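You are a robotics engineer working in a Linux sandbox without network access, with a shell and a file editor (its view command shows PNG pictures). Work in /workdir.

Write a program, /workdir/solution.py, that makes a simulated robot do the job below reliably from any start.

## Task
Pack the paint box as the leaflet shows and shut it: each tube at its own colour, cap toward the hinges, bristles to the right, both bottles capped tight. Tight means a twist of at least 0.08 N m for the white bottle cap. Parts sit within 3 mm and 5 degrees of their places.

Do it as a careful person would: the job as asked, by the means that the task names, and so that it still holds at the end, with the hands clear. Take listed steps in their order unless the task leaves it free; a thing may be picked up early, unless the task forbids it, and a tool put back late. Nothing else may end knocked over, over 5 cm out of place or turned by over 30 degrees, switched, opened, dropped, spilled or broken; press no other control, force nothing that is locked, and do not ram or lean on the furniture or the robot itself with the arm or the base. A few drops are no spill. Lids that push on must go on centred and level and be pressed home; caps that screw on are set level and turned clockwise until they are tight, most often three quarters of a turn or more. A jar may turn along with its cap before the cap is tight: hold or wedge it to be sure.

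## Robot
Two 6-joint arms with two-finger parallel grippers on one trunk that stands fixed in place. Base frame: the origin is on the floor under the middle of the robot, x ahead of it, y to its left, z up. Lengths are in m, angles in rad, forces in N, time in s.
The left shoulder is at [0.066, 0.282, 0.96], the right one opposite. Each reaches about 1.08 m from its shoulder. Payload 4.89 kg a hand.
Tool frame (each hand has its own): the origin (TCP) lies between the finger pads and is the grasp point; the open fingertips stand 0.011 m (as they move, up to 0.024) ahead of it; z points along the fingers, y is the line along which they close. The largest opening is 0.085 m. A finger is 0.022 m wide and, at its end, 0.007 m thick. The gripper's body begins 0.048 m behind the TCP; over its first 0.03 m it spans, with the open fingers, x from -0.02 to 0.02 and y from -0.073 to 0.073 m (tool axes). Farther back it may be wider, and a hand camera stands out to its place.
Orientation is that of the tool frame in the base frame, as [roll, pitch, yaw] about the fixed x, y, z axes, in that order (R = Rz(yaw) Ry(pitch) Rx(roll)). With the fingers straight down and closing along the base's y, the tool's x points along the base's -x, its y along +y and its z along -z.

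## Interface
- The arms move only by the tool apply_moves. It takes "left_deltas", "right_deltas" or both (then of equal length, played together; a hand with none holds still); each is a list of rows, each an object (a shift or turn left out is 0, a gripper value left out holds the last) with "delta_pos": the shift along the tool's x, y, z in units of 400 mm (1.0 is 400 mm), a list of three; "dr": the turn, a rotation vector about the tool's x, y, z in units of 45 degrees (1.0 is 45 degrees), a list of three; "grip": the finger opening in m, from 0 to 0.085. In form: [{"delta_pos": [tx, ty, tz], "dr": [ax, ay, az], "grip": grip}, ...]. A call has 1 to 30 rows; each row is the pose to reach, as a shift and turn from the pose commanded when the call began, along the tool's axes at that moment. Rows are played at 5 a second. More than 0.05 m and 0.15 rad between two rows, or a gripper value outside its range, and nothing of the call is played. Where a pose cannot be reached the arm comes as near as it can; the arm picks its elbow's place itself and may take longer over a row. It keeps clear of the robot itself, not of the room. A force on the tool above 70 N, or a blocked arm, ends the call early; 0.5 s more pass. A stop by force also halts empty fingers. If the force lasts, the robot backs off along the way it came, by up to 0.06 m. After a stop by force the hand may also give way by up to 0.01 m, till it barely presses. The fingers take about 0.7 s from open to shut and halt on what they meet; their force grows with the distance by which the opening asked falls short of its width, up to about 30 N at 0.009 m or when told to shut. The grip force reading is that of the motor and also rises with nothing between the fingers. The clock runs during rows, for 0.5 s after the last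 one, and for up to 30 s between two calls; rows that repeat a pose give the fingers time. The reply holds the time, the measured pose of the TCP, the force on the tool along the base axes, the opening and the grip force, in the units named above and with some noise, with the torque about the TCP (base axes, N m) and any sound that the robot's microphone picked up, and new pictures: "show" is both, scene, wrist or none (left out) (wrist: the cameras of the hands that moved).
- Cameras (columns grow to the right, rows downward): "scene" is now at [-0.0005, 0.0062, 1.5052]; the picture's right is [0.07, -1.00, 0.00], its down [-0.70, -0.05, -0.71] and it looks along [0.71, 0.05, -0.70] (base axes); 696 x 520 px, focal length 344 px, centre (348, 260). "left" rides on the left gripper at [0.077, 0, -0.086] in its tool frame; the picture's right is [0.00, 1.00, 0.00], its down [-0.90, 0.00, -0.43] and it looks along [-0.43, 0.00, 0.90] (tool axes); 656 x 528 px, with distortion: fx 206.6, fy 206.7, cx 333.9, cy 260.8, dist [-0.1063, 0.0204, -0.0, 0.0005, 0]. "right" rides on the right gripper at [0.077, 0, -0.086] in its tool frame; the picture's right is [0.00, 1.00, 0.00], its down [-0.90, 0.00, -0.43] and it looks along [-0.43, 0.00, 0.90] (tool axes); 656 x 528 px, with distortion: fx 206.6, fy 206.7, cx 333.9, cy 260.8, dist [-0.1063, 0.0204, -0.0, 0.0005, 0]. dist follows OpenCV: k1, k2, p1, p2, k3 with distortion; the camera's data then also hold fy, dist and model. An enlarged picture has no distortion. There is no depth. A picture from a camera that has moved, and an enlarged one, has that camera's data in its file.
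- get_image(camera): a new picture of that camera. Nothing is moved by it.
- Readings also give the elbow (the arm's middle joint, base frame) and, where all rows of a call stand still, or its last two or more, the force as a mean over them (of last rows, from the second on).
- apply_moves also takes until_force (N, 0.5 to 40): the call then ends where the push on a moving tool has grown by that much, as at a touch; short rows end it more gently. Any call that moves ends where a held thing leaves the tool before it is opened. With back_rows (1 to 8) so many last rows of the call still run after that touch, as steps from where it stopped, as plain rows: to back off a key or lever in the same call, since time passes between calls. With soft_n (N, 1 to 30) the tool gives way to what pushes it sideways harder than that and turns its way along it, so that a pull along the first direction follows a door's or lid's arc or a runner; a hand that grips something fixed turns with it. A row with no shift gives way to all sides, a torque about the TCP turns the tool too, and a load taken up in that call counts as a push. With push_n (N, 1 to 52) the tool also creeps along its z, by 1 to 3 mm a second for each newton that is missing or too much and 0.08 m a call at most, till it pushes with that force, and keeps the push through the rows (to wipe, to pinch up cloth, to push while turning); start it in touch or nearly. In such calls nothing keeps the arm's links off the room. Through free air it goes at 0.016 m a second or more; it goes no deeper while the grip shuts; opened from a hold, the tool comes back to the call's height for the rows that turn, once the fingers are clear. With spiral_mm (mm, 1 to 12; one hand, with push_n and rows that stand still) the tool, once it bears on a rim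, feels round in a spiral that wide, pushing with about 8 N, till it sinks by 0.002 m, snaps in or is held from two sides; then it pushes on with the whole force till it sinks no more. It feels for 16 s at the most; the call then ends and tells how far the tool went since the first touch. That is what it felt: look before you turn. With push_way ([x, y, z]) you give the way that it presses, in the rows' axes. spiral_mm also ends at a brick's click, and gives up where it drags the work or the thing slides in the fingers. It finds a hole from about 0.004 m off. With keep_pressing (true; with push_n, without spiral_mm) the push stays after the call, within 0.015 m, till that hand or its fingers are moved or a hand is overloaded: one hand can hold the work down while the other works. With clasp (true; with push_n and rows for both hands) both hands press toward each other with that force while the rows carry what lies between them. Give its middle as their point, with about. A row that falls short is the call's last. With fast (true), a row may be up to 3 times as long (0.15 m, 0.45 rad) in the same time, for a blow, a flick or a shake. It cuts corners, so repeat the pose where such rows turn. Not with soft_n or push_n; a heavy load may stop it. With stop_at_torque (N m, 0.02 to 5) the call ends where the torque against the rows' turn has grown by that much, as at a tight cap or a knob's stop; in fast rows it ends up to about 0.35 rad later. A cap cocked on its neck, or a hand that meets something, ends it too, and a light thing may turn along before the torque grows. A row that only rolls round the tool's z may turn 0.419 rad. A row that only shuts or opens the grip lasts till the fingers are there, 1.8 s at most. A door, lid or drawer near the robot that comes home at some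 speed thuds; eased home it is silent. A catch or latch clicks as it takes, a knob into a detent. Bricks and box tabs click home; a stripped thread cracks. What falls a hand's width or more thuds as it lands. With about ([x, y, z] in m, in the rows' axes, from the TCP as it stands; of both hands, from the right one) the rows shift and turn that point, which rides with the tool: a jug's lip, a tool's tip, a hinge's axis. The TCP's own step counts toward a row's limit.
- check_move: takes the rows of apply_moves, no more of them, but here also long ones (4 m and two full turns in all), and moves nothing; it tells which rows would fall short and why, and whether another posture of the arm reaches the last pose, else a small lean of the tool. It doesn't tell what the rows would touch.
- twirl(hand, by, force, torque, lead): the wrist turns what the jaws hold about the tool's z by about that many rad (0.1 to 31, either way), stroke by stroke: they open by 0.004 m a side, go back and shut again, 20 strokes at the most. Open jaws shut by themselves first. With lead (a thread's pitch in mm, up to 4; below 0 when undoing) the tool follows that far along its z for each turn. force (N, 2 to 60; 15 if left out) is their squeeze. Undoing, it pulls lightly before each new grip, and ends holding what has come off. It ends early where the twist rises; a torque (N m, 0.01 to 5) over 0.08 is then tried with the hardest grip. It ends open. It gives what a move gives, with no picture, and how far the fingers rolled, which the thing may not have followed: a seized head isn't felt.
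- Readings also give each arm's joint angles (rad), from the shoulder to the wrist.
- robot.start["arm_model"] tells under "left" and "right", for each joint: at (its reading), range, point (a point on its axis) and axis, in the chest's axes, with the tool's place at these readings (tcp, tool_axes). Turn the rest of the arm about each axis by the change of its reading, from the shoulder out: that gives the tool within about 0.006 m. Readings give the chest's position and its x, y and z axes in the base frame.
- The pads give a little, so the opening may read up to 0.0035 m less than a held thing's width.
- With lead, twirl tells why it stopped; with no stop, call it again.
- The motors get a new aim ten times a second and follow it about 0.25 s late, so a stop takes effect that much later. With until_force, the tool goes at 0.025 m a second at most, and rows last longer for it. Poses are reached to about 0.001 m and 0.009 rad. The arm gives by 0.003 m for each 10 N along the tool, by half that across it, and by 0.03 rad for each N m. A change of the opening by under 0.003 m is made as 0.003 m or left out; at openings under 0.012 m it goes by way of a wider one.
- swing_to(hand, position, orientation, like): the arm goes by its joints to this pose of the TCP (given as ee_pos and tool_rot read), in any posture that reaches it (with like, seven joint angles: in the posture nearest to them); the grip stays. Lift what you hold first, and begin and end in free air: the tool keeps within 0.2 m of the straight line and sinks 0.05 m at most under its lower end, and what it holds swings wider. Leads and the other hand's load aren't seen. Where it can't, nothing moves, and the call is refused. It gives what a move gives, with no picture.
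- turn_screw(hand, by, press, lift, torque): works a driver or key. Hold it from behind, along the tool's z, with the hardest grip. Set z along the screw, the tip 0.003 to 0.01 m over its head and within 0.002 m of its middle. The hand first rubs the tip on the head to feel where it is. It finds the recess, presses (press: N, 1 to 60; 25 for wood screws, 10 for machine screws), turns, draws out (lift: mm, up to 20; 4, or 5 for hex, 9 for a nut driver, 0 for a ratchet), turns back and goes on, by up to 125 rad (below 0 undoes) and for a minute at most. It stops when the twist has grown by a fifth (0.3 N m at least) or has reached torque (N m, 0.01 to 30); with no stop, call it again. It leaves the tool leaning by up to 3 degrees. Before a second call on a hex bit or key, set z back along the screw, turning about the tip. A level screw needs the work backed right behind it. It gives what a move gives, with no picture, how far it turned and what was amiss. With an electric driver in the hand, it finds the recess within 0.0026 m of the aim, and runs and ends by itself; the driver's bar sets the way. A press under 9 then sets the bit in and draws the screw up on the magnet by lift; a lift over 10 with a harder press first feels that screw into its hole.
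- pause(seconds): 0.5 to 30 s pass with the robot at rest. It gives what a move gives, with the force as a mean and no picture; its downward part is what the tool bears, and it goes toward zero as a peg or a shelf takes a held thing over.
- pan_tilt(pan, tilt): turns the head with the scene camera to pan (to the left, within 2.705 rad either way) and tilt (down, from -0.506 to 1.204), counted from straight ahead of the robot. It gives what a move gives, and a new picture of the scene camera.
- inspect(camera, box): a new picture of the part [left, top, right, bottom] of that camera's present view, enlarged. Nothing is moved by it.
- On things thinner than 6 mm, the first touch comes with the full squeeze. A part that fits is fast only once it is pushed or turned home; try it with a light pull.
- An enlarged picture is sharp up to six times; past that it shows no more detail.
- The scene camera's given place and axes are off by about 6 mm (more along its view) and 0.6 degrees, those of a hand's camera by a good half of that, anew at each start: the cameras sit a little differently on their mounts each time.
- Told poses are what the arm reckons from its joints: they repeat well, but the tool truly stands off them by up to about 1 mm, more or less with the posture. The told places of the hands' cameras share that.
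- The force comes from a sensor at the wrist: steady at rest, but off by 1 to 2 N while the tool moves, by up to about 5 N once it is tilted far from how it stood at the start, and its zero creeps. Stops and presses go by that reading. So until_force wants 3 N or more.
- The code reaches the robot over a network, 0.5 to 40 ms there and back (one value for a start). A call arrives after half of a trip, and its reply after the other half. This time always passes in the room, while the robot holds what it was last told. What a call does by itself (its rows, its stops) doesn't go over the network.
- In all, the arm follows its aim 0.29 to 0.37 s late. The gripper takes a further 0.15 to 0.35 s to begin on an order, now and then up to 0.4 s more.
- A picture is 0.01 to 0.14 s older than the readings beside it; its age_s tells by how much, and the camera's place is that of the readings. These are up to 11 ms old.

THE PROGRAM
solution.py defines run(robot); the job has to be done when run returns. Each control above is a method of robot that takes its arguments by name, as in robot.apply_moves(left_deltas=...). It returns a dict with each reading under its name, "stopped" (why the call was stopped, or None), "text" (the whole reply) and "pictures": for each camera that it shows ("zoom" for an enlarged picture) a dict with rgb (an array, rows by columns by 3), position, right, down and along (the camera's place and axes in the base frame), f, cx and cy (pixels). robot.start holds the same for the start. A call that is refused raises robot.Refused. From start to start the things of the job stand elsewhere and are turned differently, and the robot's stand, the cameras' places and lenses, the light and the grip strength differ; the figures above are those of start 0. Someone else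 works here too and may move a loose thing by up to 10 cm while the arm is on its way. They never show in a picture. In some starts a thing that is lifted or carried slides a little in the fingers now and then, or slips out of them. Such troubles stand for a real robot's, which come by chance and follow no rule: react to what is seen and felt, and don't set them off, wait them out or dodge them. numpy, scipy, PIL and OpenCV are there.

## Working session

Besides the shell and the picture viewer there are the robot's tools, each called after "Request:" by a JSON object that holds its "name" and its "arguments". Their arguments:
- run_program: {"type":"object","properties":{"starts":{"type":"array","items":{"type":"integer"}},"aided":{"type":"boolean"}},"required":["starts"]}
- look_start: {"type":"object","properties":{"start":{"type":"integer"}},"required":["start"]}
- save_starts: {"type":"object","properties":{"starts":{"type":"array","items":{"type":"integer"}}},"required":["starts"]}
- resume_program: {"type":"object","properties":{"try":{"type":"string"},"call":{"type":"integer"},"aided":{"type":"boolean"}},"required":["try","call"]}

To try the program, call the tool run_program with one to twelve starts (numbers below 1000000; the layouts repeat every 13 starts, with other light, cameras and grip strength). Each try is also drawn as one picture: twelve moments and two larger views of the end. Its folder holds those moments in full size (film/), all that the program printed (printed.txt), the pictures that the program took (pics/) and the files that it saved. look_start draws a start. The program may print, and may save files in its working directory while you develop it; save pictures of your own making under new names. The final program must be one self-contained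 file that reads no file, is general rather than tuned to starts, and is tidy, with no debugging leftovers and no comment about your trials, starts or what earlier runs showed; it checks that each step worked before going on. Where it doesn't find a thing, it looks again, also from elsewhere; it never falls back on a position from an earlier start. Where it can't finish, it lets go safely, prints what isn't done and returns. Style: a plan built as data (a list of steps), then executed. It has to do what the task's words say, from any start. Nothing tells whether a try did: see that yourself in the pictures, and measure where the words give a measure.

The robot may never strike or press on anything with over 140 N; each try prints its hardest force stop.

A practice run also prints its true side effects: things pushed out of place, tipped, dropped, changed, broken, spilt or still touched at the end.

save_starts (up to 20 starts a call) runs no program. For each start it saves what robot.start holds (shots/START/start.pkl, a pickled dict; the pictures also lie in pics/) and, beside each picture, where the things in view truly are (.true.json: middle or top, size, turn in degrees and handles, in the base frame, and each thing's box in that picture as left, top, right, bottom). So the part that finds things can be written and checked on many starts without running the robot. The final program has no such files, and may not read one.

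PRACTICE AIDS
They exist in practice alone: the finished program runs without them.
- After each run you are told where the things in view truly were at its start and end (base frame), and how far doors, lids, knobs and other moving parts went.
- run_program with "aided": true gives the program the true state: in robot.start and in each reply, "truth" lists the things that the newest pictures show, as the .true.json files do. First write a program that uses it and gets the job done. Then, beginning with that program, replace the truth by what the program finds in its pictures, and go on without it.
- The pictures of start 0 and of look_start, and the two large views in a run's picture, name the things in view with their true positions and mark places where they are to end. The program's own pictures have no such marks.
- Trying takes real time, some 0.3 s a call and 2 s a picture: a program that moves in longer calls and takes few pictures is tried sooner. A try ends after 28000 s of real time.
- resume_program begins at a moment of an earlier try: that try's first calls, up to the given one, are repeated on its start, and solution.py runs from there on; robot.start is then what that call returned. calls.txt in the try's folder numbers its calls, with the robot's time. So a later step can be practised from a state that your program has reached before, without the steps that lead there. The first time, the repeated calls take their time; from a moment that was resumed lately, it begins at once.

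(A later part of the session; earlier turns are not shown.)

Request:
{"name": "run_program", "arguments": {"starts": [8,12,1,3], "aided": true}}

```text
start 8: the program crashed; ended at 751 s after 472 calls; force stops 0; side effects: none; picture: runs/019_start8/film.png
truly, at the start (base frame, m): walnut paint box middle [0.848, 0.098, 0.771], turned 93.0 degrees; small white paint tube middle [0.899, 0.448, 0.758], turned -86.0 degrees; small yellow paint tube middle [0.758, 0.39, 0.758], turned -86.0 degrees; small ochre paint tube middle [0.896, 0.326, 0.758], turned -91.0 degrees; small orange paint tube middle [0.76, 0.512, 0.758], turned -96.0 degrees; small crimson paint tube middle [0.898, 0.387, 0.758], turned -96.0 degrees; small violet paint tube middle [0.756, 0.329, 0.758], turned -96.0 degrees; small blue paint tube middle [0.759, 0.451, 0.758], turned -91.0 degrees; small umber paint tube middle [0.9, 0.509, 0.758], turned -91.0 degrees; tube keeper bar middle [0.683, 0.116, 0.759], turned -91.0 degrees; box divider middle [0.901, -0.285, 0.767], turned -91.0 degrees; box dipper middle [0.895, -0.23, 0.767], turned -27.0 degrees; square medium bottle middle [1.03, -0.096, 0.756], turned -65.0 degrees; square medium bottle middle [0.908, -0.168, 0.777], turned 158.0 degrees; short black brush middle [0.694, -0.19, 0.768], turned -91.0 degrees; short black brush middle [0.734, -0.191, 0.768], turned -91.0 degrees
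truly, at the end (base frame, m): walnut paint box middle [0.846, 0.096, 0.771], turned -104.0 degrees; small white paint tube middle [0.922, 0.207, 0.764], turned -104.0 degrees; small yellow paint tube middle [0.912, 0.172, 0.764], turned -104.0 degrees; small ochre paint tube middle [0.903, 0.137, 0.764], turned -104.0 degrees; small orange paint tube middle [0.894, 0.102, 0.764], turned -105.0 degrees; small crimson paint tube middle [0.886, 0.067, 0.764], turned -104.0 degrees; small violet paint tube middle [0.877, 0.033, 0.764], turned -104.0 degrees; small blue paint tube middle [0.867, -0.002, 0.764], turned -104.0 degrees; small umber paint tube middle [0.858, -0.038, 0.764], turned -104.0 degrees; tube keeper bar middle [0.859, 0.092, 0.781], turned 76.0 degrees; box divider middle [0.791, 0.1, 0.773], turned -105.0 degrees; box dipper middle [0.784, 0.071, 0.773], turned 21.0 degrees; square medium bottle middle [1.03, -0.096, 0.756], turned -65.0 degrees; square medium bottle middle [0.773, 0.029, 0.783], turned -104.0 degrees; short black brush middle [0.7, -0.186, 0.769], turned -91.0 degrees; short black brush middle [0.74, -0.19, 0.768], turned -90.0 degrees
there is no way to move the keeper bar
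the keeper bar is not where it was
the keeper bar is not where it was
the right arm was stopped: stopped in row 5 (right hand): the held thing left the tool; the commanded pose is now the measured one
there is no way to move the bottle
Traceback (most recent call last):
  File "solution.py", line 1958, in run
    skill(packer, *arguments)
    ~~~~~^^^^^^^^^^^^^^^^^^^^
  File "solution.py", line 2037, in f
    snapshot(pk, i); log('== step', i, words); return action(pk, *a)
                                                      ~~~~~~^^^^^^^^
  File "solution.py", line 1779, in pack
    self.persist(lambda: self.is_seated(part, seat), attempt, 24, f'the {part.name} is not in its place')
    ~~~~~~~~~~~~^^^^^^^^^^^^^^^^^^^^^^^^^^^^^^^^^^^^^^^^^^^^^^^^^^^^^^^^^^^^^^^^^^^^^^^^^^^^^^^^^^^^^^^^^
  File "solution.py", line 1763, in persist
    attempt()
    ~~~~~~~^^
  File "solution.py", line 1777, in attempt
    self.advance(part, seat.stations(self.scene.box), seat)
    ~~~~~~~~~~~~^^^^^^^^^^^^^^^^^^^^^^^^^^^^^^^^^^^^^^^^^^^
  File "solution.py", line 1716, in advance
    return self.drag(part, *drag)
           ~~~~~~~~~^^^^^^^^^^^^^
  File "solution.py", line 1704, in drag
    arm.press(shift(*step) @ tool, 3)
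    ~~~~~~~~~^^^^^^^^^^^^^^^^^^^^^^^^
  File "solution.py", line 1983, in new
    r = old(self, *a, **k)
  File "solution.py", line 976, in press
    self.rig.call('apply_moves', **{self.name + '_deltas': self.rows(self.path(level, step=MM) + [level] * 2)},
    ~~~~~~~~~~~~~^^^^^^^^^^^^^^^^^^^^^^^^^^^^^^^^^^^^^^^^^^^^^^^^^^^^^^^^^^^^^^^^^^^^^^^^^^^^^^^^^^^^^^^^^^^^^^
  File "solution.py", line 1983, in new
    r = old(self, *a, **k)
  File "solution.py", line 886, in call
    reply = getattr(self.robot, control)(**arguments)
Refused: the rows must be a list of 1 to 30 entries

start 12: the program ran to its end; ended at 295 s after 185 calls; force stops 0; side effects: none; picture: runs/019_start12/film.png
truly, at the start (base frame, m): walnut paint box middle [0.868, -0.008, 0.771], turned 91.0 degrees; small white paint tube middle [0.89, 0.351, 0.758], turned -85.0 degrees; small yellow paint tube middle [0.75, 0.29, 0.758], turned -85.0 degrees; small ochre paint tube middle [0.89, 0.229, 0.758], turned -90.0 degrees; small orange paint tube middle [0.749, 0.412, 0.758], turned -95.0 degrees; small crimson paint tube middle [0.89, 0.29, 0.758], turned -95.0 degrees; small violet paint tube middle [0.75, 0.229, 0.758], turned -95.0 degrees; small blue paint tube middle [0.75, 0.351, 0.758], turned -90.0 degrees; small umber paint tube middle [0.889, 0.412, 0.758], turned -90.0 degrees; tube keeper bar middle [0.649, -0.002, 0.756], turned 74.0 degrees; box divider middle [0.911, -0.381, 0.767], turned -90.0 degrees; box dipper middle [0.621, -0.328, 0.755], turned 67.0 degrees; square medium bottle middle [0.935, -0.201, 0.777], turned -90.0 degrees; square medium bottle middle [0.948, -0.304, 0.777], turned 52.0 degrees; short black brush middle [0.7, -0.291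, 0.768], turned -90.0 degrees; short black brush middle [0.74, -0.291, 0.768], turned -90.0 degrees
truly, at the end (base frame, m): walnut paint box middle [0.868, -0.008, 0.771], turned 91.0 degrees; small white paint tube middle [0.89, 0.351, 0.758], turned -85.0 degrees; small yellow paint tube middle [0.75, 0.29, 0.758], turned -85.0 degrees; small ochre paint tube middle [0.89, 0.229, 0.758], turned -90.0 degrees; small orange paint tube middle [0.749, 0.412, 0.758], turned -95.0 degrees; small crimson paint tube middle [0.89, 0.29, 0.758], turned -95.0 degrees; small violet paint tube middle [0.75, 0.229, 0.758], turned -95.0 degrees; small blue paint tube middle [0.75, 0.351, 0.758], turned -90.0 degrees; small umber paint tube middle [0.889, 0.412, 0.758], turned -90.0 degrees; tube keeper bar middle [0.609, 0.32, 0.747], turned -90.0 degrees; box divider middle [0.911, -0.381, 0.767], turned -90.0 degrees; box dipper middle [0.621, -0.328, 0.755], turned 67.0 degrees; square medium bottle middle [0.935, -0.201, 0.777], turned -90.0 degrees; square medium bottle middle [0.948, -0.304, 0.777], turned 52.0 degrees; short black brush middle [0.7, -0.291, 0.768], turned -90.0 degrees; short black brush middle [0.74, -0.291, 0.768], turned -90.0 degrees
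the fingers met something on their way to the box
the fingers met something on their way to the box
the fingers met something on their way to the box
the fingers met something on their way to the box
the fingers met something on their way to the box
the fingers met something on their way to the box
the fingers met something on their way to the box
the fingers met something on their way to the box
the fingers met something on their way to the box
the fingers met something on their way to the box
the fingers met something on their way to the box
the fingers met something on their way to the box
the fingers met something on their way to the box
the fingers met something on their way to the box
the fingers met something on their way to the box
the fingers met something on their way to the box
the fingers met something on their way to the box
the fingers met something on their way to the box
the fingers met something on their way to the box
the fingers met something on their way to the box
the fingers met something on their way to the box
Stopped, as the box does not face the robot. Not done: turn the box to face the robot; lay the white tube in its slot; lay the yellow tube in its slot; lay the ochre tube in its slot; lay the orange tube in its slot; lay the crimson tube in its slot; lay the violet tube in its slot; lay the blue tube in its slot; lay the umber tube in its slot; lay the keeper bar over the tubes; slide the divider in; stand the dipper in its socket; stand a bottle in its socket; stand a bottle in its socket; screw a cap on tight; screw a cap on tight; lay a brush in the racks; lay a brush in the racks; lay a brush in the racks; shut the lid

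start 1: the program crashed; ended at 278 s after 189 calls; force stops 0; side effects: paints umber is still touched; picture: runs/019_start1/film.png
truly, at the start (base frame, m): walnut paint box middle [0.822, 0.012, 0.771], turned -91.0 degrees; small white paint tube middle [0.891, 0.347, 0.758], turned -86.0 degrees; small yellow paint tube middle [0.75, 0.29, 0.758], turned -86.0 degrees; small ochre paint tube middle [0.888, 0.225, 0.758], turned -91.0 degrees; small orange paint tube middle [0.753, 0.412, 0.758], turned -96.0 degrees; small crimson paint tube middle [0.89, 0.286, 0.758], turned -96.0 degrees; small violet paint tube middle [0.748, 0.229, 0.758], turned -96.0 degrees; small blue paint tube middle [0.751, 0.351, 0.758], turned -91.0 degrees; small umber paint tube middle [0.909, 0.46, 0.746], turned 105.0 degrees; tube keeper bar middle [0.663, 0.101, 0.759], turned -93.0 degrees; box divider middle [0.893, -0.385, 0.767], turned -91.0 degrees; box dipper middle [0.936, -0.472, 0.755], turned 53.0 degrees; square medium bottle middle [0.902, -0.219, 0.777], turned -121.0 degrees; square medium bottle middle [0.91, -0.324, 0.777], turned -166.0 degrees; short black brush middle [0.685, -0.29, 0.768], turned -91.0 degrees; short black brush middle [0.725, -0.291, 0.768], turned -91.0 degrees
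truly, at the end (base frame, m): walnut paint box middle [0.822, 0.012, 0.771], turned -91.0 degrees; small white paint tube middle [0.871, 0.136, 0.764], turned -91.0 degrees; small yellow paint tube middle [0.87, 0.101, 0.764], turned -90.0 degrees; small ochre paint tube middle [0.869, 0.065, 0.764], turned -91.0 degrees; small orange paint tube middle [0.869, 0.03, 0.764], turned -91.0 degrees; small crimson paint tube middle [0.867, -0.008, 0.764], turned -91.0 degrees; small violet paint tube middle [0.867, -0.043, 0.764], turned -91.0 degrees; small blue paint tube middle [0.867, -0.078, 0.764], turned -92.0 degrees; small umber paint tube middle [0.909, 0.46, 0.746], turned 105.0 degrees; tube keeper bar middle [0.663, 0.101, 0.759], turned -93.0 degrees; box divider middle [0.893, -0.385, 0.767], turned -91.0 degrees; box dipper middle [0.936, -0.472, 0.755], turned 53.0 degrees; square medium bottle middle [0.902, -0.219, 0.777], turned -121.0 degrees; square medium bottle middle [0.91, -0.324, 0.777], turned -166.0 degrees; short black brush middle [0.685, -0.29, 0.768], turned -91.0 degrees; short black brush middle [0.725, -0.291, 0.768], turned -91.0 degrees
there is no way to move the umber tube
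Traceback (most recent call last):
  File "solution.py", line 1958, in run
    skill(packer, *arguments)
    ~~~~~^^^^^^^^^^^^^^^^^^^^
  File "solution.py", line 2037, in f
    snapshot(pk, i); log('== step', i, words); return action(pk, *a)
                                                      ~~~~~~^^^^^^^^
  File "solution.py", line 1779, in pack
    self.persist(lambda: self.is_seated(part, seat), attempt, 24, f'the {part.name} is not in its place')
    ~~~~~~~~~~~~^^^^^^^^^^^^^^^^^^^^^^^^^^^^^^^^^^^^^^^^^^^^^^^^^^^^^^^^^^^^^^^^^^^^^^^^^^^^^^^^^^^^^^^^^
  File "solution.py", line 1763, in persist
    attempt()
    ~~~~~~~^^
  File "solution.py", line 1777, in attempt
    self.advance(part, seat.stations(self.scene.box), seat)
    ~~~~~~~~~~~~^^^^^^^^^^^^^^^^^^^^^^^^^^^^^^^^^^^^^^^^^^^
  File "solution.py", line 1716, in advance
    return self.drag(part, *drag)
           ~~~~~~~~~^^^^^^^^^^^^^
  File "solution.py", line 1704, in drag
    arm.press(shift(*step) @ tool, 3)
    ~~~~~~~~~^^^^^^^^^^^^^^^^^^^^^^^^
  File "solution.py", line 1983, in new
    r = old(self, *a, **k)
  File "solution.py", line 976, in press
    self.rig.call('apply_moves', **{self.name + '_deltas': self.rows(self.path(level, step=MM) + [level] * 2)},
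    ~~~~~~~~~~~~~^^^^^^^^^^^^^^^^^^^^^^^^^^^^^^^^^^^^^^^^^^^^^^^^^^^^^^^^^^^^^^^^^^^^^^^^^^^^^^^^^^^^^^^^^^^^^^
  File "solution.py", line 1983, in new
    r = old(self, *a, **k)
  File "solution.py", line 886, in call
    reply = getattr(self.robot, control)(**arguments)
Refused: the rows must be a list of 1 to 30 entries

start 3: the program ran to its end; ended at 711 s after 448 calls; force stops 0; side effects: paints keeper is still touched; picture: runs/019_start3/film.png
truly, at the start (base frame, m): walnut paint box middle [0.813, 0.015, 0.771], turned -88.0 degrees; small white paint tube middle [0.864, 0.354, 0.758], turned -83.0 degrees; small yellow paint tube middle [0.726, 0.289, 0.758], turned -83.0 degrees; small ochre paint tube middle [0.867, 0.232, 0.758], turned -88.0 degrees; small orange paint tube middle [0.722, 0.41, 0.758], turned -93.0 degrees; small crimson paint tube middle [0.865, 0.292, 0.758], turned -93.0 degrees; small violet paint tube middle [0.727, 0.228, 0.758], turned -93.0 degrees; small blue paint tube middle [0.724, 0.35, 0.758], turned -88.0 degrees; small umber paint tube middle [0.862, 0.414, 0.758], turned -88.0 degrees; tube keeper bar middle [0.665, 0.011, 0.759], turned -88.0 degrees; box divider middle [0.904, -0.378, 0.767], turned -88.0 degrees; box dipper middle [0.612, -0.262, 0.756], turned -89.0 degrees; square medium bottle middle [0.924, -0.197, 0.777], turned -88.0 degrees; square medium bottle middle [0.967, -0.28, 0.777], turned 13.0 degrees; short black brush middle [0.692, -0.294, 0.768], turned -88.0 degrees; short black brush middle [0.732, -0.293, 0.768], turned -88.0 degrees
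truly, at the end (base frame, m): walnut paint box middle [0.814, 0.015, 0.771], turned -88.0 degrees; small white paint tube middle [0.855, 0.142, 0.764], turned -88.0 degrees; small yellow paint tube middle [0.857, 0.105, 0.764], turned -88.0 degrees; small ochre paint tube middle [0.858, 0.07, 0.764], turned -88.0 degrees; small orange paint tube middle [0.859, 0.034, 0.764], turned -88.0 degrees; small crimson paint tube middle [0.86, -0.003, 0.764], turned -87.0 degrees; small violet paint tube middle [0.86, -0.04, 0.764], turned -88.0 degrees; small blue paint tube middle [0.862, -0.073, 0.764], turned -88.0 degrees; small umber paint tube middle [0.864, -0.11, 0.764], turned -88.0 degrees; tube keeper bar middle [0.827, 0.014, 0.823], turned -89.0 degrees; box divider middle [0.904, -0.378, 0.767], turned -88.0 degrees; box dipper middle [0.612, -0.262, 0.756], turned -89.0 degrees; square medium bottle middle [0.924, -0.197, 0.777], turned -88.0 degrees; square medium bottle middle [0.968, -0.28, 0.777], turned 13.0 degrees; short black brush middle [0.692, -0.294, 0.768], turned -88.0 degrees; short black brush middle [0.732, -0.293, 0.768], turned -88.0 degrees
the fingers did not close on the keeper bar
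the keeper bar did not go in
the keeper bar did not go in
the keeper bar did not go in
the keeper bar did not go in
the keeper bar did not go in
the keeper bar did not go in
the keeper bar did not go in
the keeper bar did not go in
the keeper bar did not go in
there is no way to move the keeper bar
there is no way to move the keeper bar
there is no way to move the keeper bar
there is no way to move the keeper bar
there is no way to move the keeper bar
there is no way to move the keeper bar
there is no way to move the keeper bar
there is no way to move the keeper bar
there is no way to move the keeper bar
there is no way to move the keeper bar
there is no way to move the keeper bar
Stopped, as the keeper bar is not in its place. Not done: lay the keeper bar over the tubes; slide the divider in; stand the dipper in its socket; stand a bottle in its socket; stand a bottle in its socket; screw a cap on tight; screw a cap on tight; lay a brush in the racks; lay a brush in the racks; lay a brush in the racks; shut the lid
Could not stand back, as the right hand is not empty.
```

```bash
cd /workdir; wc -l src/*.py dev/hooks.py; ls runs; ls runs/019_start1 | head -30
```

```text
   160 src/10_geom.py
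    90 src/20_hand.py
   156 src/25_shapes.py
   266 src/30_vision.py
   157 src/35_search.py
    39 src/40_kin.py
   135 src/50_arm.py
   201 src/55_scene.py
   217 src/60_plan.py
   150 src/70_skills.py
   208 src/72_handling.py
   148 src/75_closing.py
    38 src/80_plan.py
    88 dev/hooks.py
  2053 total
002_start1
003_start1
004_start2
005_start2
006_start2
007_start2
008_start11
008_start2
009_start0
009_start1
009_start10
009_start11
009_start12
009_start3
009_start4
009_start5
009_start6
009_start7
009_start8
009_start9
010_start2
011_start2
012_start0
012_start4
012_start5
012_start6
013_start4
014_start4
015_start4
016_start4
017_start0
017_start4
017_start5
017_start6
018_start1
018_start11
018_start7
018_start8
019_start1
019_start12
019_start3
019_start8
calls.txt
film
film.png
log.txt
pics
printed.txt
s00.pkl
s01.pkl
s02.pkl
s03.pkl
s04.pkl
s05.pkl
s06.pkl
s07.pkl
s08.pkl
s09.pkl
solution.py
v001.pkl
v002.pkl
v003.pkl
v004.pkl
v005.pkl
v006.pkl
v007.pkl
v008.pkl
v009.pkl
v010.pkl
v011.pkl
v012.pkl
v013.pkl
```

```bash
cd /workdir; cat src/10_geom.py src/20_hand.py src/25_shapes.py
```

```text
"""Pack the paint box as its leaflet shows, and shut it.

Things are found by fitting their shapes to the pictures of the hand cameras. Grasps are chosen by
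reach and clearance, and every step is checked by eye and by feel before the next one begins.
Shapes are written in mm; everything else is in m and rad, and poses are 4 x 4 matrices.
"""
import copy
import functools
import heapq
import itertools

import cv2
import numpy as np
from scipy.optimize import linear_sum_assignment
from scipy.spatial import ConvexHull
from scipy.spatial.transform import Rotation

MM = 0.001
DEG = np.pi / 180
UP = np.array([0.0, 0.0, 1.0])


# ---------------------------------------------------------------------------------- geometry

def pose(position=(0, 0, 0), axes=np.eye(3)):
    T = np.eye(4)
    T[:3, :3], T[:3, 3] = axes, position
    return T


def shift(x=0.0, y=0.0, z=0.0):
    return pose((x, y, z))


def turn(axis, angle):
    return pose(axes=Rotation.from_euler(axis, angle).as_matrix())


def nudge(six):
    """The pose of a shift followed by a rotation vector."""
    return pose(six[:3], Rotation.from_rotvec(six[3:6]).as_matrix())


def six_of(T):
    return np.r_[T[:3, 3], Rotation.from_matrix(T[:3, :3]).as_rotvec()]


def inv(T):
    return pose(-T[:3, :3].T @ T[:3, 3], T[:3, :3].T)


def apply(T, points):
    return np.asarray(points) @ T[:3, :3].T + T[:3, 3]


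def unit(v):
    return v / np.maximum(np.linalg.norm(v, axis=-1, keepdims=True), 1e-12)


def gap(A, B):
    """Distance and angle between two poses."""
    six = six_of(inv(A) @ B)
    return np.linalg.norm(six[:3]), np.linalg.norm(six[3:])


def heading(T):
    return np.arctan2(T[1, 0], T[0, 0])


def levelled(T, height):
    return pose((*T[:2, 3], height)) @ turn('z', heading(T))


class Solid:
    """A convex body of one colour, given by its corners in mm."""

    def __init__(self, corners, colour=None):
        hull = ConvexHull(np.asarray(corners, float) * MM)
        self.corners, self.colour = hull.points[hull.vertices], colour
        self.planes = hull.equations[np.unique(hull.equations.round(6), axis=0, return_index=True)[1]]
        self.edges = []
        for face, others in enumerate(hull.neighbors):
            for corner, other in enumerate(others):
                normals = hull.equations[[face, other], :3]
                if other > face and normals[0] @ normals[1] < 0.99999:
                    self.edges.append(np.r_[hull.points[np.delete(hull.simplices[face], corner)], normals])


def block(xs, ys, zs, colour=None):
    return Solid(list(itertools.product(xs, ys, zs)), colour)


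def ring(axis, at, half_a, half_b=None, sides=24):
    """The corners of an ellipse round an axis (0, 1 or 2), at a place along that axis."""
    angles = np.arange(sides) * 2 * np.pi / sides
    flat = np.c_[half_a * np.cos(angles), (half_a if half_b is None else half_b) * np.sin(angles)]
    return np.insert(flat, axis, at, axis=1)


def lathe(axis, colour, *sections):
    return Solid(np.vstack([ring(axis, *section) for section in sections]), colour)


def spread(start, end, spacing):
    count = max(1, int(round(np.linalg.norm(end - start) / spacing)))
    return start + (end - start) * ((np.arange(count) + 0.5) / count)[:, None]


class Shape:
    """A rigid thing made of convex solids, with sample points along its edges."""

    def __init__(self, solids, spacing=2 * MM):
        self.solids = solids
        self.corners = np.vstack([solid.corners for solid in solids])
        self.low = np.array([solid.corners.min(0) for solid in solids])
        self.high = np.array([solid.corners.max(0) for solid in solids])
        rows = [np.r_[point, unit(edge[1] - edge[0]), edge[2], edge[3], index]
                for index, solid in enumerate(solids) for edge in solid.edges
                for point in spread(edge[0], edge[1], spacing)]
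        self.points, self.tangents, self.side_a, self.side_b, owner = np.split(np.array(rows), [3, 6, 9, 12], axis=1)
        self.owner = owner[:, 0].astype(int)
        self.crease = np.sum(self.side_a * self.side_b, axis=1) < np.cos(28 * DEG)

    def cast(self, eye, rays):
        """For rays from one point: how far along each the shape is met, on which solid, and its normal there."""
        reach, which, normal = np.full(len(rays), np.inf), np.full(len(rays), -1), np.zeros((len(rays), 3))
        middles = (self.low + self.high) / 2 - eye
        spare = np.sum(middles ** 2 - (self.high - self.low) ** 2 / 4, axis=1)
        passing = np.maximum(middles @ unit(rays).T, 0) ** 2 > spare[:, None]
        for index in np.flatnonzero(passing.any(1)):
            solid, near = self.solids[index], np.flatnonzero(passing[index])
            slope = rays[near] @ solid.planes[:, :3].T
            slope[np.abs(slope) < 1e-12] = 1e-12
            at = -(solid.planes[:, :3] @ eye + solid.planes[:, 3]) / slope
            entries = np.where(slope < 0, at, -np.inf)
            enter, leave = entries.max(1), np.where(slope > 0, at, np.inf).min(1)
            met = (enter < leave) & (enter > 0) & (enter < reach[near])
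            reach[near[met]], which[near[met]] = enter[met], index
            normal[near[met]] = solid.planes[entries[met].argmax(1), :3]
        return reach, which, normal

    def clearance(self, points, limit):
        """About how far the nearest of the points is outside the shape (negative inside), up to a limit."""
        points = points[np.all((points > self.low.min(0) - limit) & (points < self.high.max(0) + limit), axis=1)]
        if len(points) == 0:
            return limit
        near = np.all((self.high > points.min(0) - limit) & (self.low < points.max(0) + limit), axis=1)
        planes = [self.solids[index].planes for index in np.flatnonzero(near)]
        return min([limit] + [(points @ p[:, :3].T + p[:, 3]).max(1).min() for p in planes])


def room(shape, T, things, limit=0.02):
    """About how much room is left between a shape and other things, up to a limit."""
    for other, U in things:
        between = inv(U) @ T
        corners = apply(between, shape.corners)
        if np.all(corners.max(0) > other.low.min(0) - limit) and np.all(corners.min(0) < other.high.max(0) + limit):
            limit = other.clearance(apply(between, shape.points), limit) if limit > 0 else limit
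            limit = shape.clearance(apply(inv(between), other.points), limit) if limit > 0 else limit
    return limit


# ---------------------------------------------------------------------------------- the hand

OPEN = 0.085
MOUNT = pose((0.077, 0, -0.086)) @ turn('y', -25.5 * DEG) @ turn('z', 90 * DEG)
PAD = ((11, -37.2), (11, -3.1), (8.8, 0))
BACKING = [(7.5, out, z) for out, z in ((6, -3), (13.5, -7), (13.5, -45), (6, -45))]


def tip_ahead(width):
    """How far the fingertips stand ahead of the TCP at an opening."""
    return np.sqrt(0.05715 ** 2 - (width / 2 - 0.006) ** 2) - 0.0325


def finger_solids(width, profile, colour=None):
    """A solid on each finger, from (half breadth, distance out from the pad's face, height over its tip)."""
    half, tip = width / 2 / MM, tip_ahead(width) / MM
    return [Solid([(s * x, side * (half + out), tip + z) for s in (-1, 1) for x, out, z in profile], colour)
            for side in (-1, 1)]


@functools.lru_cache(maxsize=None)
def pad_shape(opening):
    """The finger ends as their camera sees them, at an opening in mm."""
    layers = [([(x, out, z) for x, z in PAD for out in outs], colour)
              for outs, colour in (((0.15, 1.7), 'skin'), ((1.7, 6.85), 'pad'))] + [(BACKING, 'backing')]
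    return Shape([solid for layer in layers for solid in finger_solids(opening * MM, *layer)], spacing=1 * MM)


@functools.lru_cache(maxsize=None)
def hand_shape(opening):
    """The gripper with its camera, at an opening in mm."""
    width = opening * MM
    solids = finger_solids(width, [(x, out, z) for x, z in PAD for out in (0, 6.7)]) + finger_solids(width, BACKING)
    half, tip, knuckle = opening / 2, tip_ahead(width) / MM, min(68.5, 62.5 + opening / 8)
    outer = [(half + out, tip + z) for out, z in ((0, -37), (14, -37.5), (26.5, -42.5), (30.5, -45.5))]
    links = ((13.5, outer + [(knuckle, -60 - opening / 4), (knuckle, -80), (38, -90)]),
             (19.5, [(half, tip - 36), (half + 13.5, tip - 36), (22, -85), (6, -85)]))
    solids += [Solid([(s * breadth, side * y, z) for s in (-1, 1) for y, z in corners])
               for breadth, corners in links for side in (-1, 1)]
    solids += [block((-20, 20), (-43, 43), (-100, -48)), lathe(2, None, (-95, 39), (-165, 39)),
               block((30, 103), (-18, 18), (-118, -84)), block((-58, -30), (-18, 18), (-124, -84))]
    return Shape(solids, spacing=3 * MM)


@functools.lru_cache(maxsize=None)
def finger_screen(opening):
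    """What of the gripper hides things from its own camera, at an opening in mm."""
    width = opening * MM
    solids = finger_solids(width, [(12, out, z) for out in (-0.8, 15.5) for z in (1, -45)])
    solids += finger_solids(width, [(21, -1, -33), (21, 38, -33), (21, 3 - opening / 2, -80), (21, 75 - opening / 2, -80)])
    return Shape(solids + [block((-24, 24), (-75, 75), (-70, -44))], spacing=1)


def tool_pose(position, yaw=0.0, lean=(0.0, 0.0)):
    """Fingers down, turned by yaw, then leant by a level rotation vector."""
    return pose(position, Rotation.from_rotvec([*lean, 0]).as_matrix() @ turn('z', yaw)[:3, :3] @ np.diag([-1.0, 1, -1]))


def yaw_and_lean(T):
    axis = np.cross(-UP, T[:3, 2])
    lean = unit(axis) * np.arctan2(np.linalg.norm(axis), -T[2, 2])
    upright = Rotation.from_rotvec(-lean).as_matrix() @ T[:3, :3]
    return np.arctan2(-upright[0, 1], upright[1, 1]), lean[:2]


class Grip:
    """A way to hold a thing: the tool's pose in the thing's frame, and the thing's width there."""

    def __init__(self, T, width, cost):
        self.pose, self.width, self.cost = T, width, cost

    def centred(self, T):
        """A thing's pose in the tool's frame, after the closing fingers have brought it to their middle."""
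        return shift(y=-(T @ self.pose)[1, 3]) @ T


def pinch(centre, width, depth, frame=np.eye(4), leans=range(-60, 61, 10), rolls=(0,), cost=0.0):
    """Grips on a point of a thing (in mm), with the pads reaching a depth beyond that point.

    The fingers come down the frame's z and close along its y; they lean about y and roll about x, in degrees.
    """
    grips = []
    for lean, roll in itertools.product(leans, rolls):
        sin, cos, aside = abs(np.sin(lean * DEG)), np.cos(lean * DEG), np.clip(-lean / 5, -5, 5)
        bite = max(2.5, (depth + sin * abs(aside) - max(sin * x + cos * z for x, z in PAD)) / cos)
        T = pose(np.array(centre) * MM) @ frame @ tool_pose((0, 0, 0)) @ turn('x', roll * DEG) @ turn('y', lean * DEG)
        grips.append(Grip(T @ shift(-aside * MM, 0, bite * MM - tip_ahead(width * MM)), width * MM, cost + abs(roll) / 40))
    return grips


# ---------------------------------------------------------------------------------- the things

def bevelled(half, bevel, colour):
    """A block about the origin with its edges taken off."""
    return Solid([np.array(signs) * (np.array(half) - bevel * (np.arange(3) != axis))
                  for signs in itertools.product((-1, 1), repeat=3) for axis in range(3)], colour)


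def wall(axis, colour, outer, inner, ends, sides=24):
    """A hollow cylinder, as staves."""
    rings = [ring(axis, at, radius, sides=sides) for at in ends for radius in (outer, inner)]
    return [Solid([points[i + k - 1] for points in rings for k in (0, 1)], colour) for i in range(sides)]


SLOTS = -126.9 + 36.25 * np.arange(8)
BAR_NOTCH, DIVIDER_GROOVE, RACKS, NOTCHES = 13.2, 10.55, (-124.5, -67.7), (-28, -54, -80)
SOCKETS, SOCKET_ROW = (40.4, 83.7, 129.5), -54


def box_shape():
    """The box without its lid: x runs to its right, y toward its hinges, z up from its underside."""
    solids = [block((-160, 160), (-102, 102), (0, 6), 'walnut'), block((-152, 152), (-14, -2), (6, 24), 'any')]
    for side in (-1, 1):
        ends = (side * 146, side * 152)
        solids += [block((-160, 160), (side * 94, side * 102), (0, 38), 'walnut'),
                   block((side * 152, side * 160), (-102, 102), (0, 38), 'walnut'),
                   block(ends, (BAR_NOTCH - 14.5, BAR_NOTCH + 14.5), (18, 22.3), 'beech')]
        solids += [block(ends, (BAR_NOTCH + s * 6.5, BAR_NOTCH + s * 14.5), (18, 33), 'beech') for s in (-1, 1)]
        solids += [block((DIVIDER_GROOVE + side * 2.45, DIVIDER_GROOVE + side * 6.95), ys, (6, 30), 'beech')
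                   for ys in ((-22, -14), (-94, -86))]
    solids += [block((x - 1.4, x + 1.4), (-2, 94), (6, 13), 'beech') for x in -145 + 36.25 * np.arange(9)]
    teeth = np.r_[-14, [y + s * 5.3 for y in NOTCHES for s in (1, -1)], -94].reshape(-1, 2)
    for x in RACKS:
        solids += [block((x - 3.45, x + 3.45), ys, (6, top), 'beech')
                   for ys, top in [((-94, -14), 26)] + [(ys, 31) for ys in teeth]]
    webs = np.r_[17.5, [x + s * 16.6 for x in SOCKETS for s in (-1, 1)], 152].reshape(-1, 2)
    solids += [block(xs, (-94, -14), (6, 18), 'beech') for xs in webs]
    solids += [block((17.5, 152), (SOCKET_ROW + s * 16.6, SOCKET_ROW + s * 40), (6, 18), 'beech') for s in (-1, 1)]
    rim = ring(2, 0, 16.7)[:, :2]
    for a, b in zip(rim, np.roll(rim, 1, axis=0)):
        corners = a, b, a * 16.8 / np.abs(a).max(), b * 16.8 / np.abs(b).max()
        solids.append(Solid([(x + SOCKETS[0], y + SOCKET_ROW, z) for x, y in corners for z in (6, 18)], 'beech'))
    return Shape(solids)


def hinged(angle):
    """The lid's pose on the box."""
    return shift(0, 0.1043, 0.038) @ turn('x', -angle)


def lid_shape():
    """The lid with its tab, from the middle of its hinges."""
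    solids = [block((-160, 160), (-206.3, -2.3), (28, 34), 'walnut'), block((-20, 20), (-220.3, -206.3), (12.7, 15.8), 'any')]
    solids += [block((-160, 160), ys, (0.3, 34), 'walnut') for ys in ((-206.3, -198.3), (-10.3, -2.3))]
    return Shape(solids + [block(xs, (-206.3, -2.3), (0.3, 34), 'walnut') for xs in ((-160, -152), (152, 160))])


def tube_shape():
    """A paint tube, with its cap toward y."""
    def at(y):
        part = (y + 41) / 68.1
        return y, 14.6 - 4.6 * part, 0.6 + 9.4 * part

    return Shape([block((-14.6, 14.6), (-43.9, -41), (-0.6, 0.6), 'any'), lathe(1, 'paint', at(-41), at(-23.1)),
                  lathe(1, 'label', at(-23.1), at(-9.8)), lathe(1, 'paint', at(-9.8), at(27.1)),
                  lathe(1, 'any', (27.1, 10), (32.1, 4.1)), lathe(1, 'black', (32.1, 6.3), (42.8, 5.7))], 1.5 * MM)


def bottle_shape():
    body = [(i * half, j * half, z) for half, z in ((15, -25), (16, -24), (16, 8.2), (13.1, 12.8))
            for i in (-1, 1) for j in (-1, 1)]
    return Shape([Solid(body, 'amber'), lathe(2, 'amber', (12.8, 8.1), (22.7, 8.1), (25, 6.1)),
                  lathe(2, 'white', (24, 6.1), (25.05, 6.1)), block((-12.1, 12.1), (-16.05, 16.05), (-10.5, 2.5), 'label'),
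                  block((-16.05, 16.05), (-12.1, 12.1), (-10.5, 2.5), 'label')], 1.5 * MM)


def brush_shape():
    """A brush, with its bristles toward x."""
    return Shape([lathe(0, 'black', (-72.5, 2.1), (-54.6, 4.3), (14, 4.3)), lathe(0, 'any', (14, 4.3), (56.8, 5.6, 2.1)),
                  lathe(0, 'bristle', (56.8, 5.6, 2.1), (72.5, 6, 0.8))], 1.5 * MM)


def dipper_shape():
    return Shape(wall(2, 'steel', 16, 14.6, (-13, 15)) + [lathe(2, 'steel', (-15, 14), (-14.4, 15.4), (-13, 16))], 1.5 * MM)


def cap_shape():
    return Shape(wall(2, 'white', 12.5, 9, (-7.1, 5)) + [lathe(2, 'white', (5, 12.5), (5.9, 12.5), (6.75, 12.15), (7.1, 11.3))], 1.5 * MM)


def bench_shape():
    """The table and what belongs on it or stands round it, from the middle of the mat's top."""
    solids = [block((-429, 429), (-159, 159), (-12, 0)), block((-610, 610), (-265, 520), (-60, -12)),
              block((-900, -628), (-900, 900), (-100, 900)), block((-520, -150), (210, 380), (-12, 265)),
              block((-105, 150), (185, 480), (-12, 25))]
    solids += [block((395 + side * 2.5, 395 + side * 11), (64.5, 104.5), (0, 10)) for side in (-1, 1)]
    solids += [block((x - 4, x + 4), (-137, -34), (0, 17)) for x in (255, 316)]
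    return Shape(solids, spacing=5 * MM)


class Kind:
    """A sort of thing: its shape, how it can lie on a table, and the turns that leave it the same.

    Each lie is an orientation with the number of like headings in a full turn (0 if it is round).
    """

    def __init__(self, name, shape, lies, twins=(), grips=(), squeeze=9 * MM):
        self.name, self.shape, self.grips, self.squeeze = name, shape, grips, squeeze
        self.twins = [np.eye(4), *twins]
        self.lies = [(shift(z=-apply(T, shape.corners)[:, 2].min()) @ T, fold) for T, fold in lies]
        self.radius = np.linalg.norm(shape.corners, axis=1).max()
        self.round = lies[0][1] == 0


def from_the_side(width, length, depth, at=0):
    """Grips on a lying jar: across it, or by its two ends."""
    leans = range(-40, 41, 10)
    return [grip for way in (LEVEL, turn('z', np.pi)) for grip in
            pinch((0, 0, at), width, depth, ON_SIDE @ way, leans, cost=0.3)
            + pinch((0, 0, 0), length, depth, ON_SIDE @ ACROSS @ way, leans, cost=1)]


TABLE_TOP, MAT_TOP = 0.740, 0.752
TABLE_CORNERS = (0.48, -0.72), (1.16, 0.72)
LEVEL, ON_SIDE, OVERTURNED = np.eye(4), turn('y', 90 * DEG), turn('x', 180 * DEG)
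ROLLED, ACROSS = turn('x', 90 * DEG), turn('z', 90 * DEG)
HALF_TURNS = [turn(axis, np.pi) for axis in 'xyz']
SPINS = [turn('z', k * 30 * DEG) for k in range(1, 12)]

BENCH, LID, STAND = bench_shape(), lid_shape(), shift(0.395, 0.0845, 0.015)
BACKDROP, FIXTURES, REST = Shape(BENCH.solids[3:5], spacing=1), Shape(BENCH.solids[5:]), Shape(BENCH.solids[7:])
MAT = Kind('mat', Shape([block((-429, 429), (-159, 159), (-12, 0), 'mat')], 4 * MM), [(LEVEL, 2)])
BOX = Kind('box', box_shape(), [(LEVEL, 1)])
RESTING_TUBE = turn('x', 7.9 * DEG)
TUBE = Kind('tube', tube_shape(), [(RESTING_TUBE, 1)], HALF_TURNS[1:2], [
    grip for way in (90, -90) for depth, step, cost in ((4.5, 5, 0), (2, 10, 2)) for grip in pinch(
        (0, 25, 0), 21.5, depth, inv(RESTING_TUBE) @ turn('z', way * DEG), range(-50, 51, step), (0, -10, 10, -20, 20), cost)],
    squeeze=4.5 * MM)
BAR = Kind('keeper bar', Shape([bevelled((151, 6, 7), 1.1, 'beech')]), [(LEVEL, 2), (ROLLED, 2)], HALF_TURNS, [
    grip for x, cost in ((-32, 0), (32, 1), (-80, 2), (80, 2)) for frame, width in ((LEVEL, 12), (ROLLED, 14))
    for depth in (4.5, 3, 1.5) for grip in pinch((x, 0, 0), width, depth, frame, range(-30, 31, 10), cost=cost + 1.5 - depth / 3)])
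DIVIDER = Kind('divider', Shape([bevelled((2, 39.5, 15), 0.8, 'beech')]), [(LEVEL, 2), (ON_SIDE, 2)], HALF_TURNS, [
    *pinch((0, 0, 6), 4, 6, ACROSS), *pinch((0, 24, 6), 4, 6, ACROSS, cost=1), *pinch((0, -24, 6), 4, 6, ACROSS, cost=1),
    *[grip for y in (-22, 22) for grip in pinch((0, y, 0), 30, 1.5, ON_SIDE @ ACROSS, (-10, 0, 10), cost=1)]])
DIPPER = Kind('dipper', dipper_shape(), [(LEVEL, 0), (OVERTURNED, 0), (ON_SIDE, 1)], SPINS, [
    *pinch((0, 0, 7), 32, 7), *pinch((0, 0, -7), 32, 7, OVERTURNED), *from_the_side(32, 30, 7)])
BOTTLE = Kind('bottle', bottle_shape(), [(LEVEL, 4), (ON_SIDE, 1)], SPINS[2::3], [
    *pinch((0, 0, 0), 32, 8), *from_the_side(32, 50, 7, at=-6),
    *[grip for way in (0, 45) for grip in pinch((0, 0, 19), 16.2, 4.5, turn('z', way * DEG), range(-40, 41, 10), cost=1.5)]])
CAP = Kind('cap', cap_shape(), [(LEVEL, 0), (OVERTURNED, 0), (ON_SIDE, 1)], SPINS, [
    *pinch((0, 0, 0), 25, 5), *pinch((0, 0, 0), 25, 5, OVERTURNED), *from_the_side(25, 14.2, 5)])
BRUSH = Kind('brush', brush_shape(), [(LEVEL, 1)], HALF_TURNS[:1], [
    grip for way in (0, 180) for depth, cost in ((6, 0), (3, 0.7)) for grip in
    pinch((-16, 0, 0), 8.6, depth, turn('z', way * DEG), range(-50, 51, 10), (0, -12, 12, -24, 24), cost)])
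```

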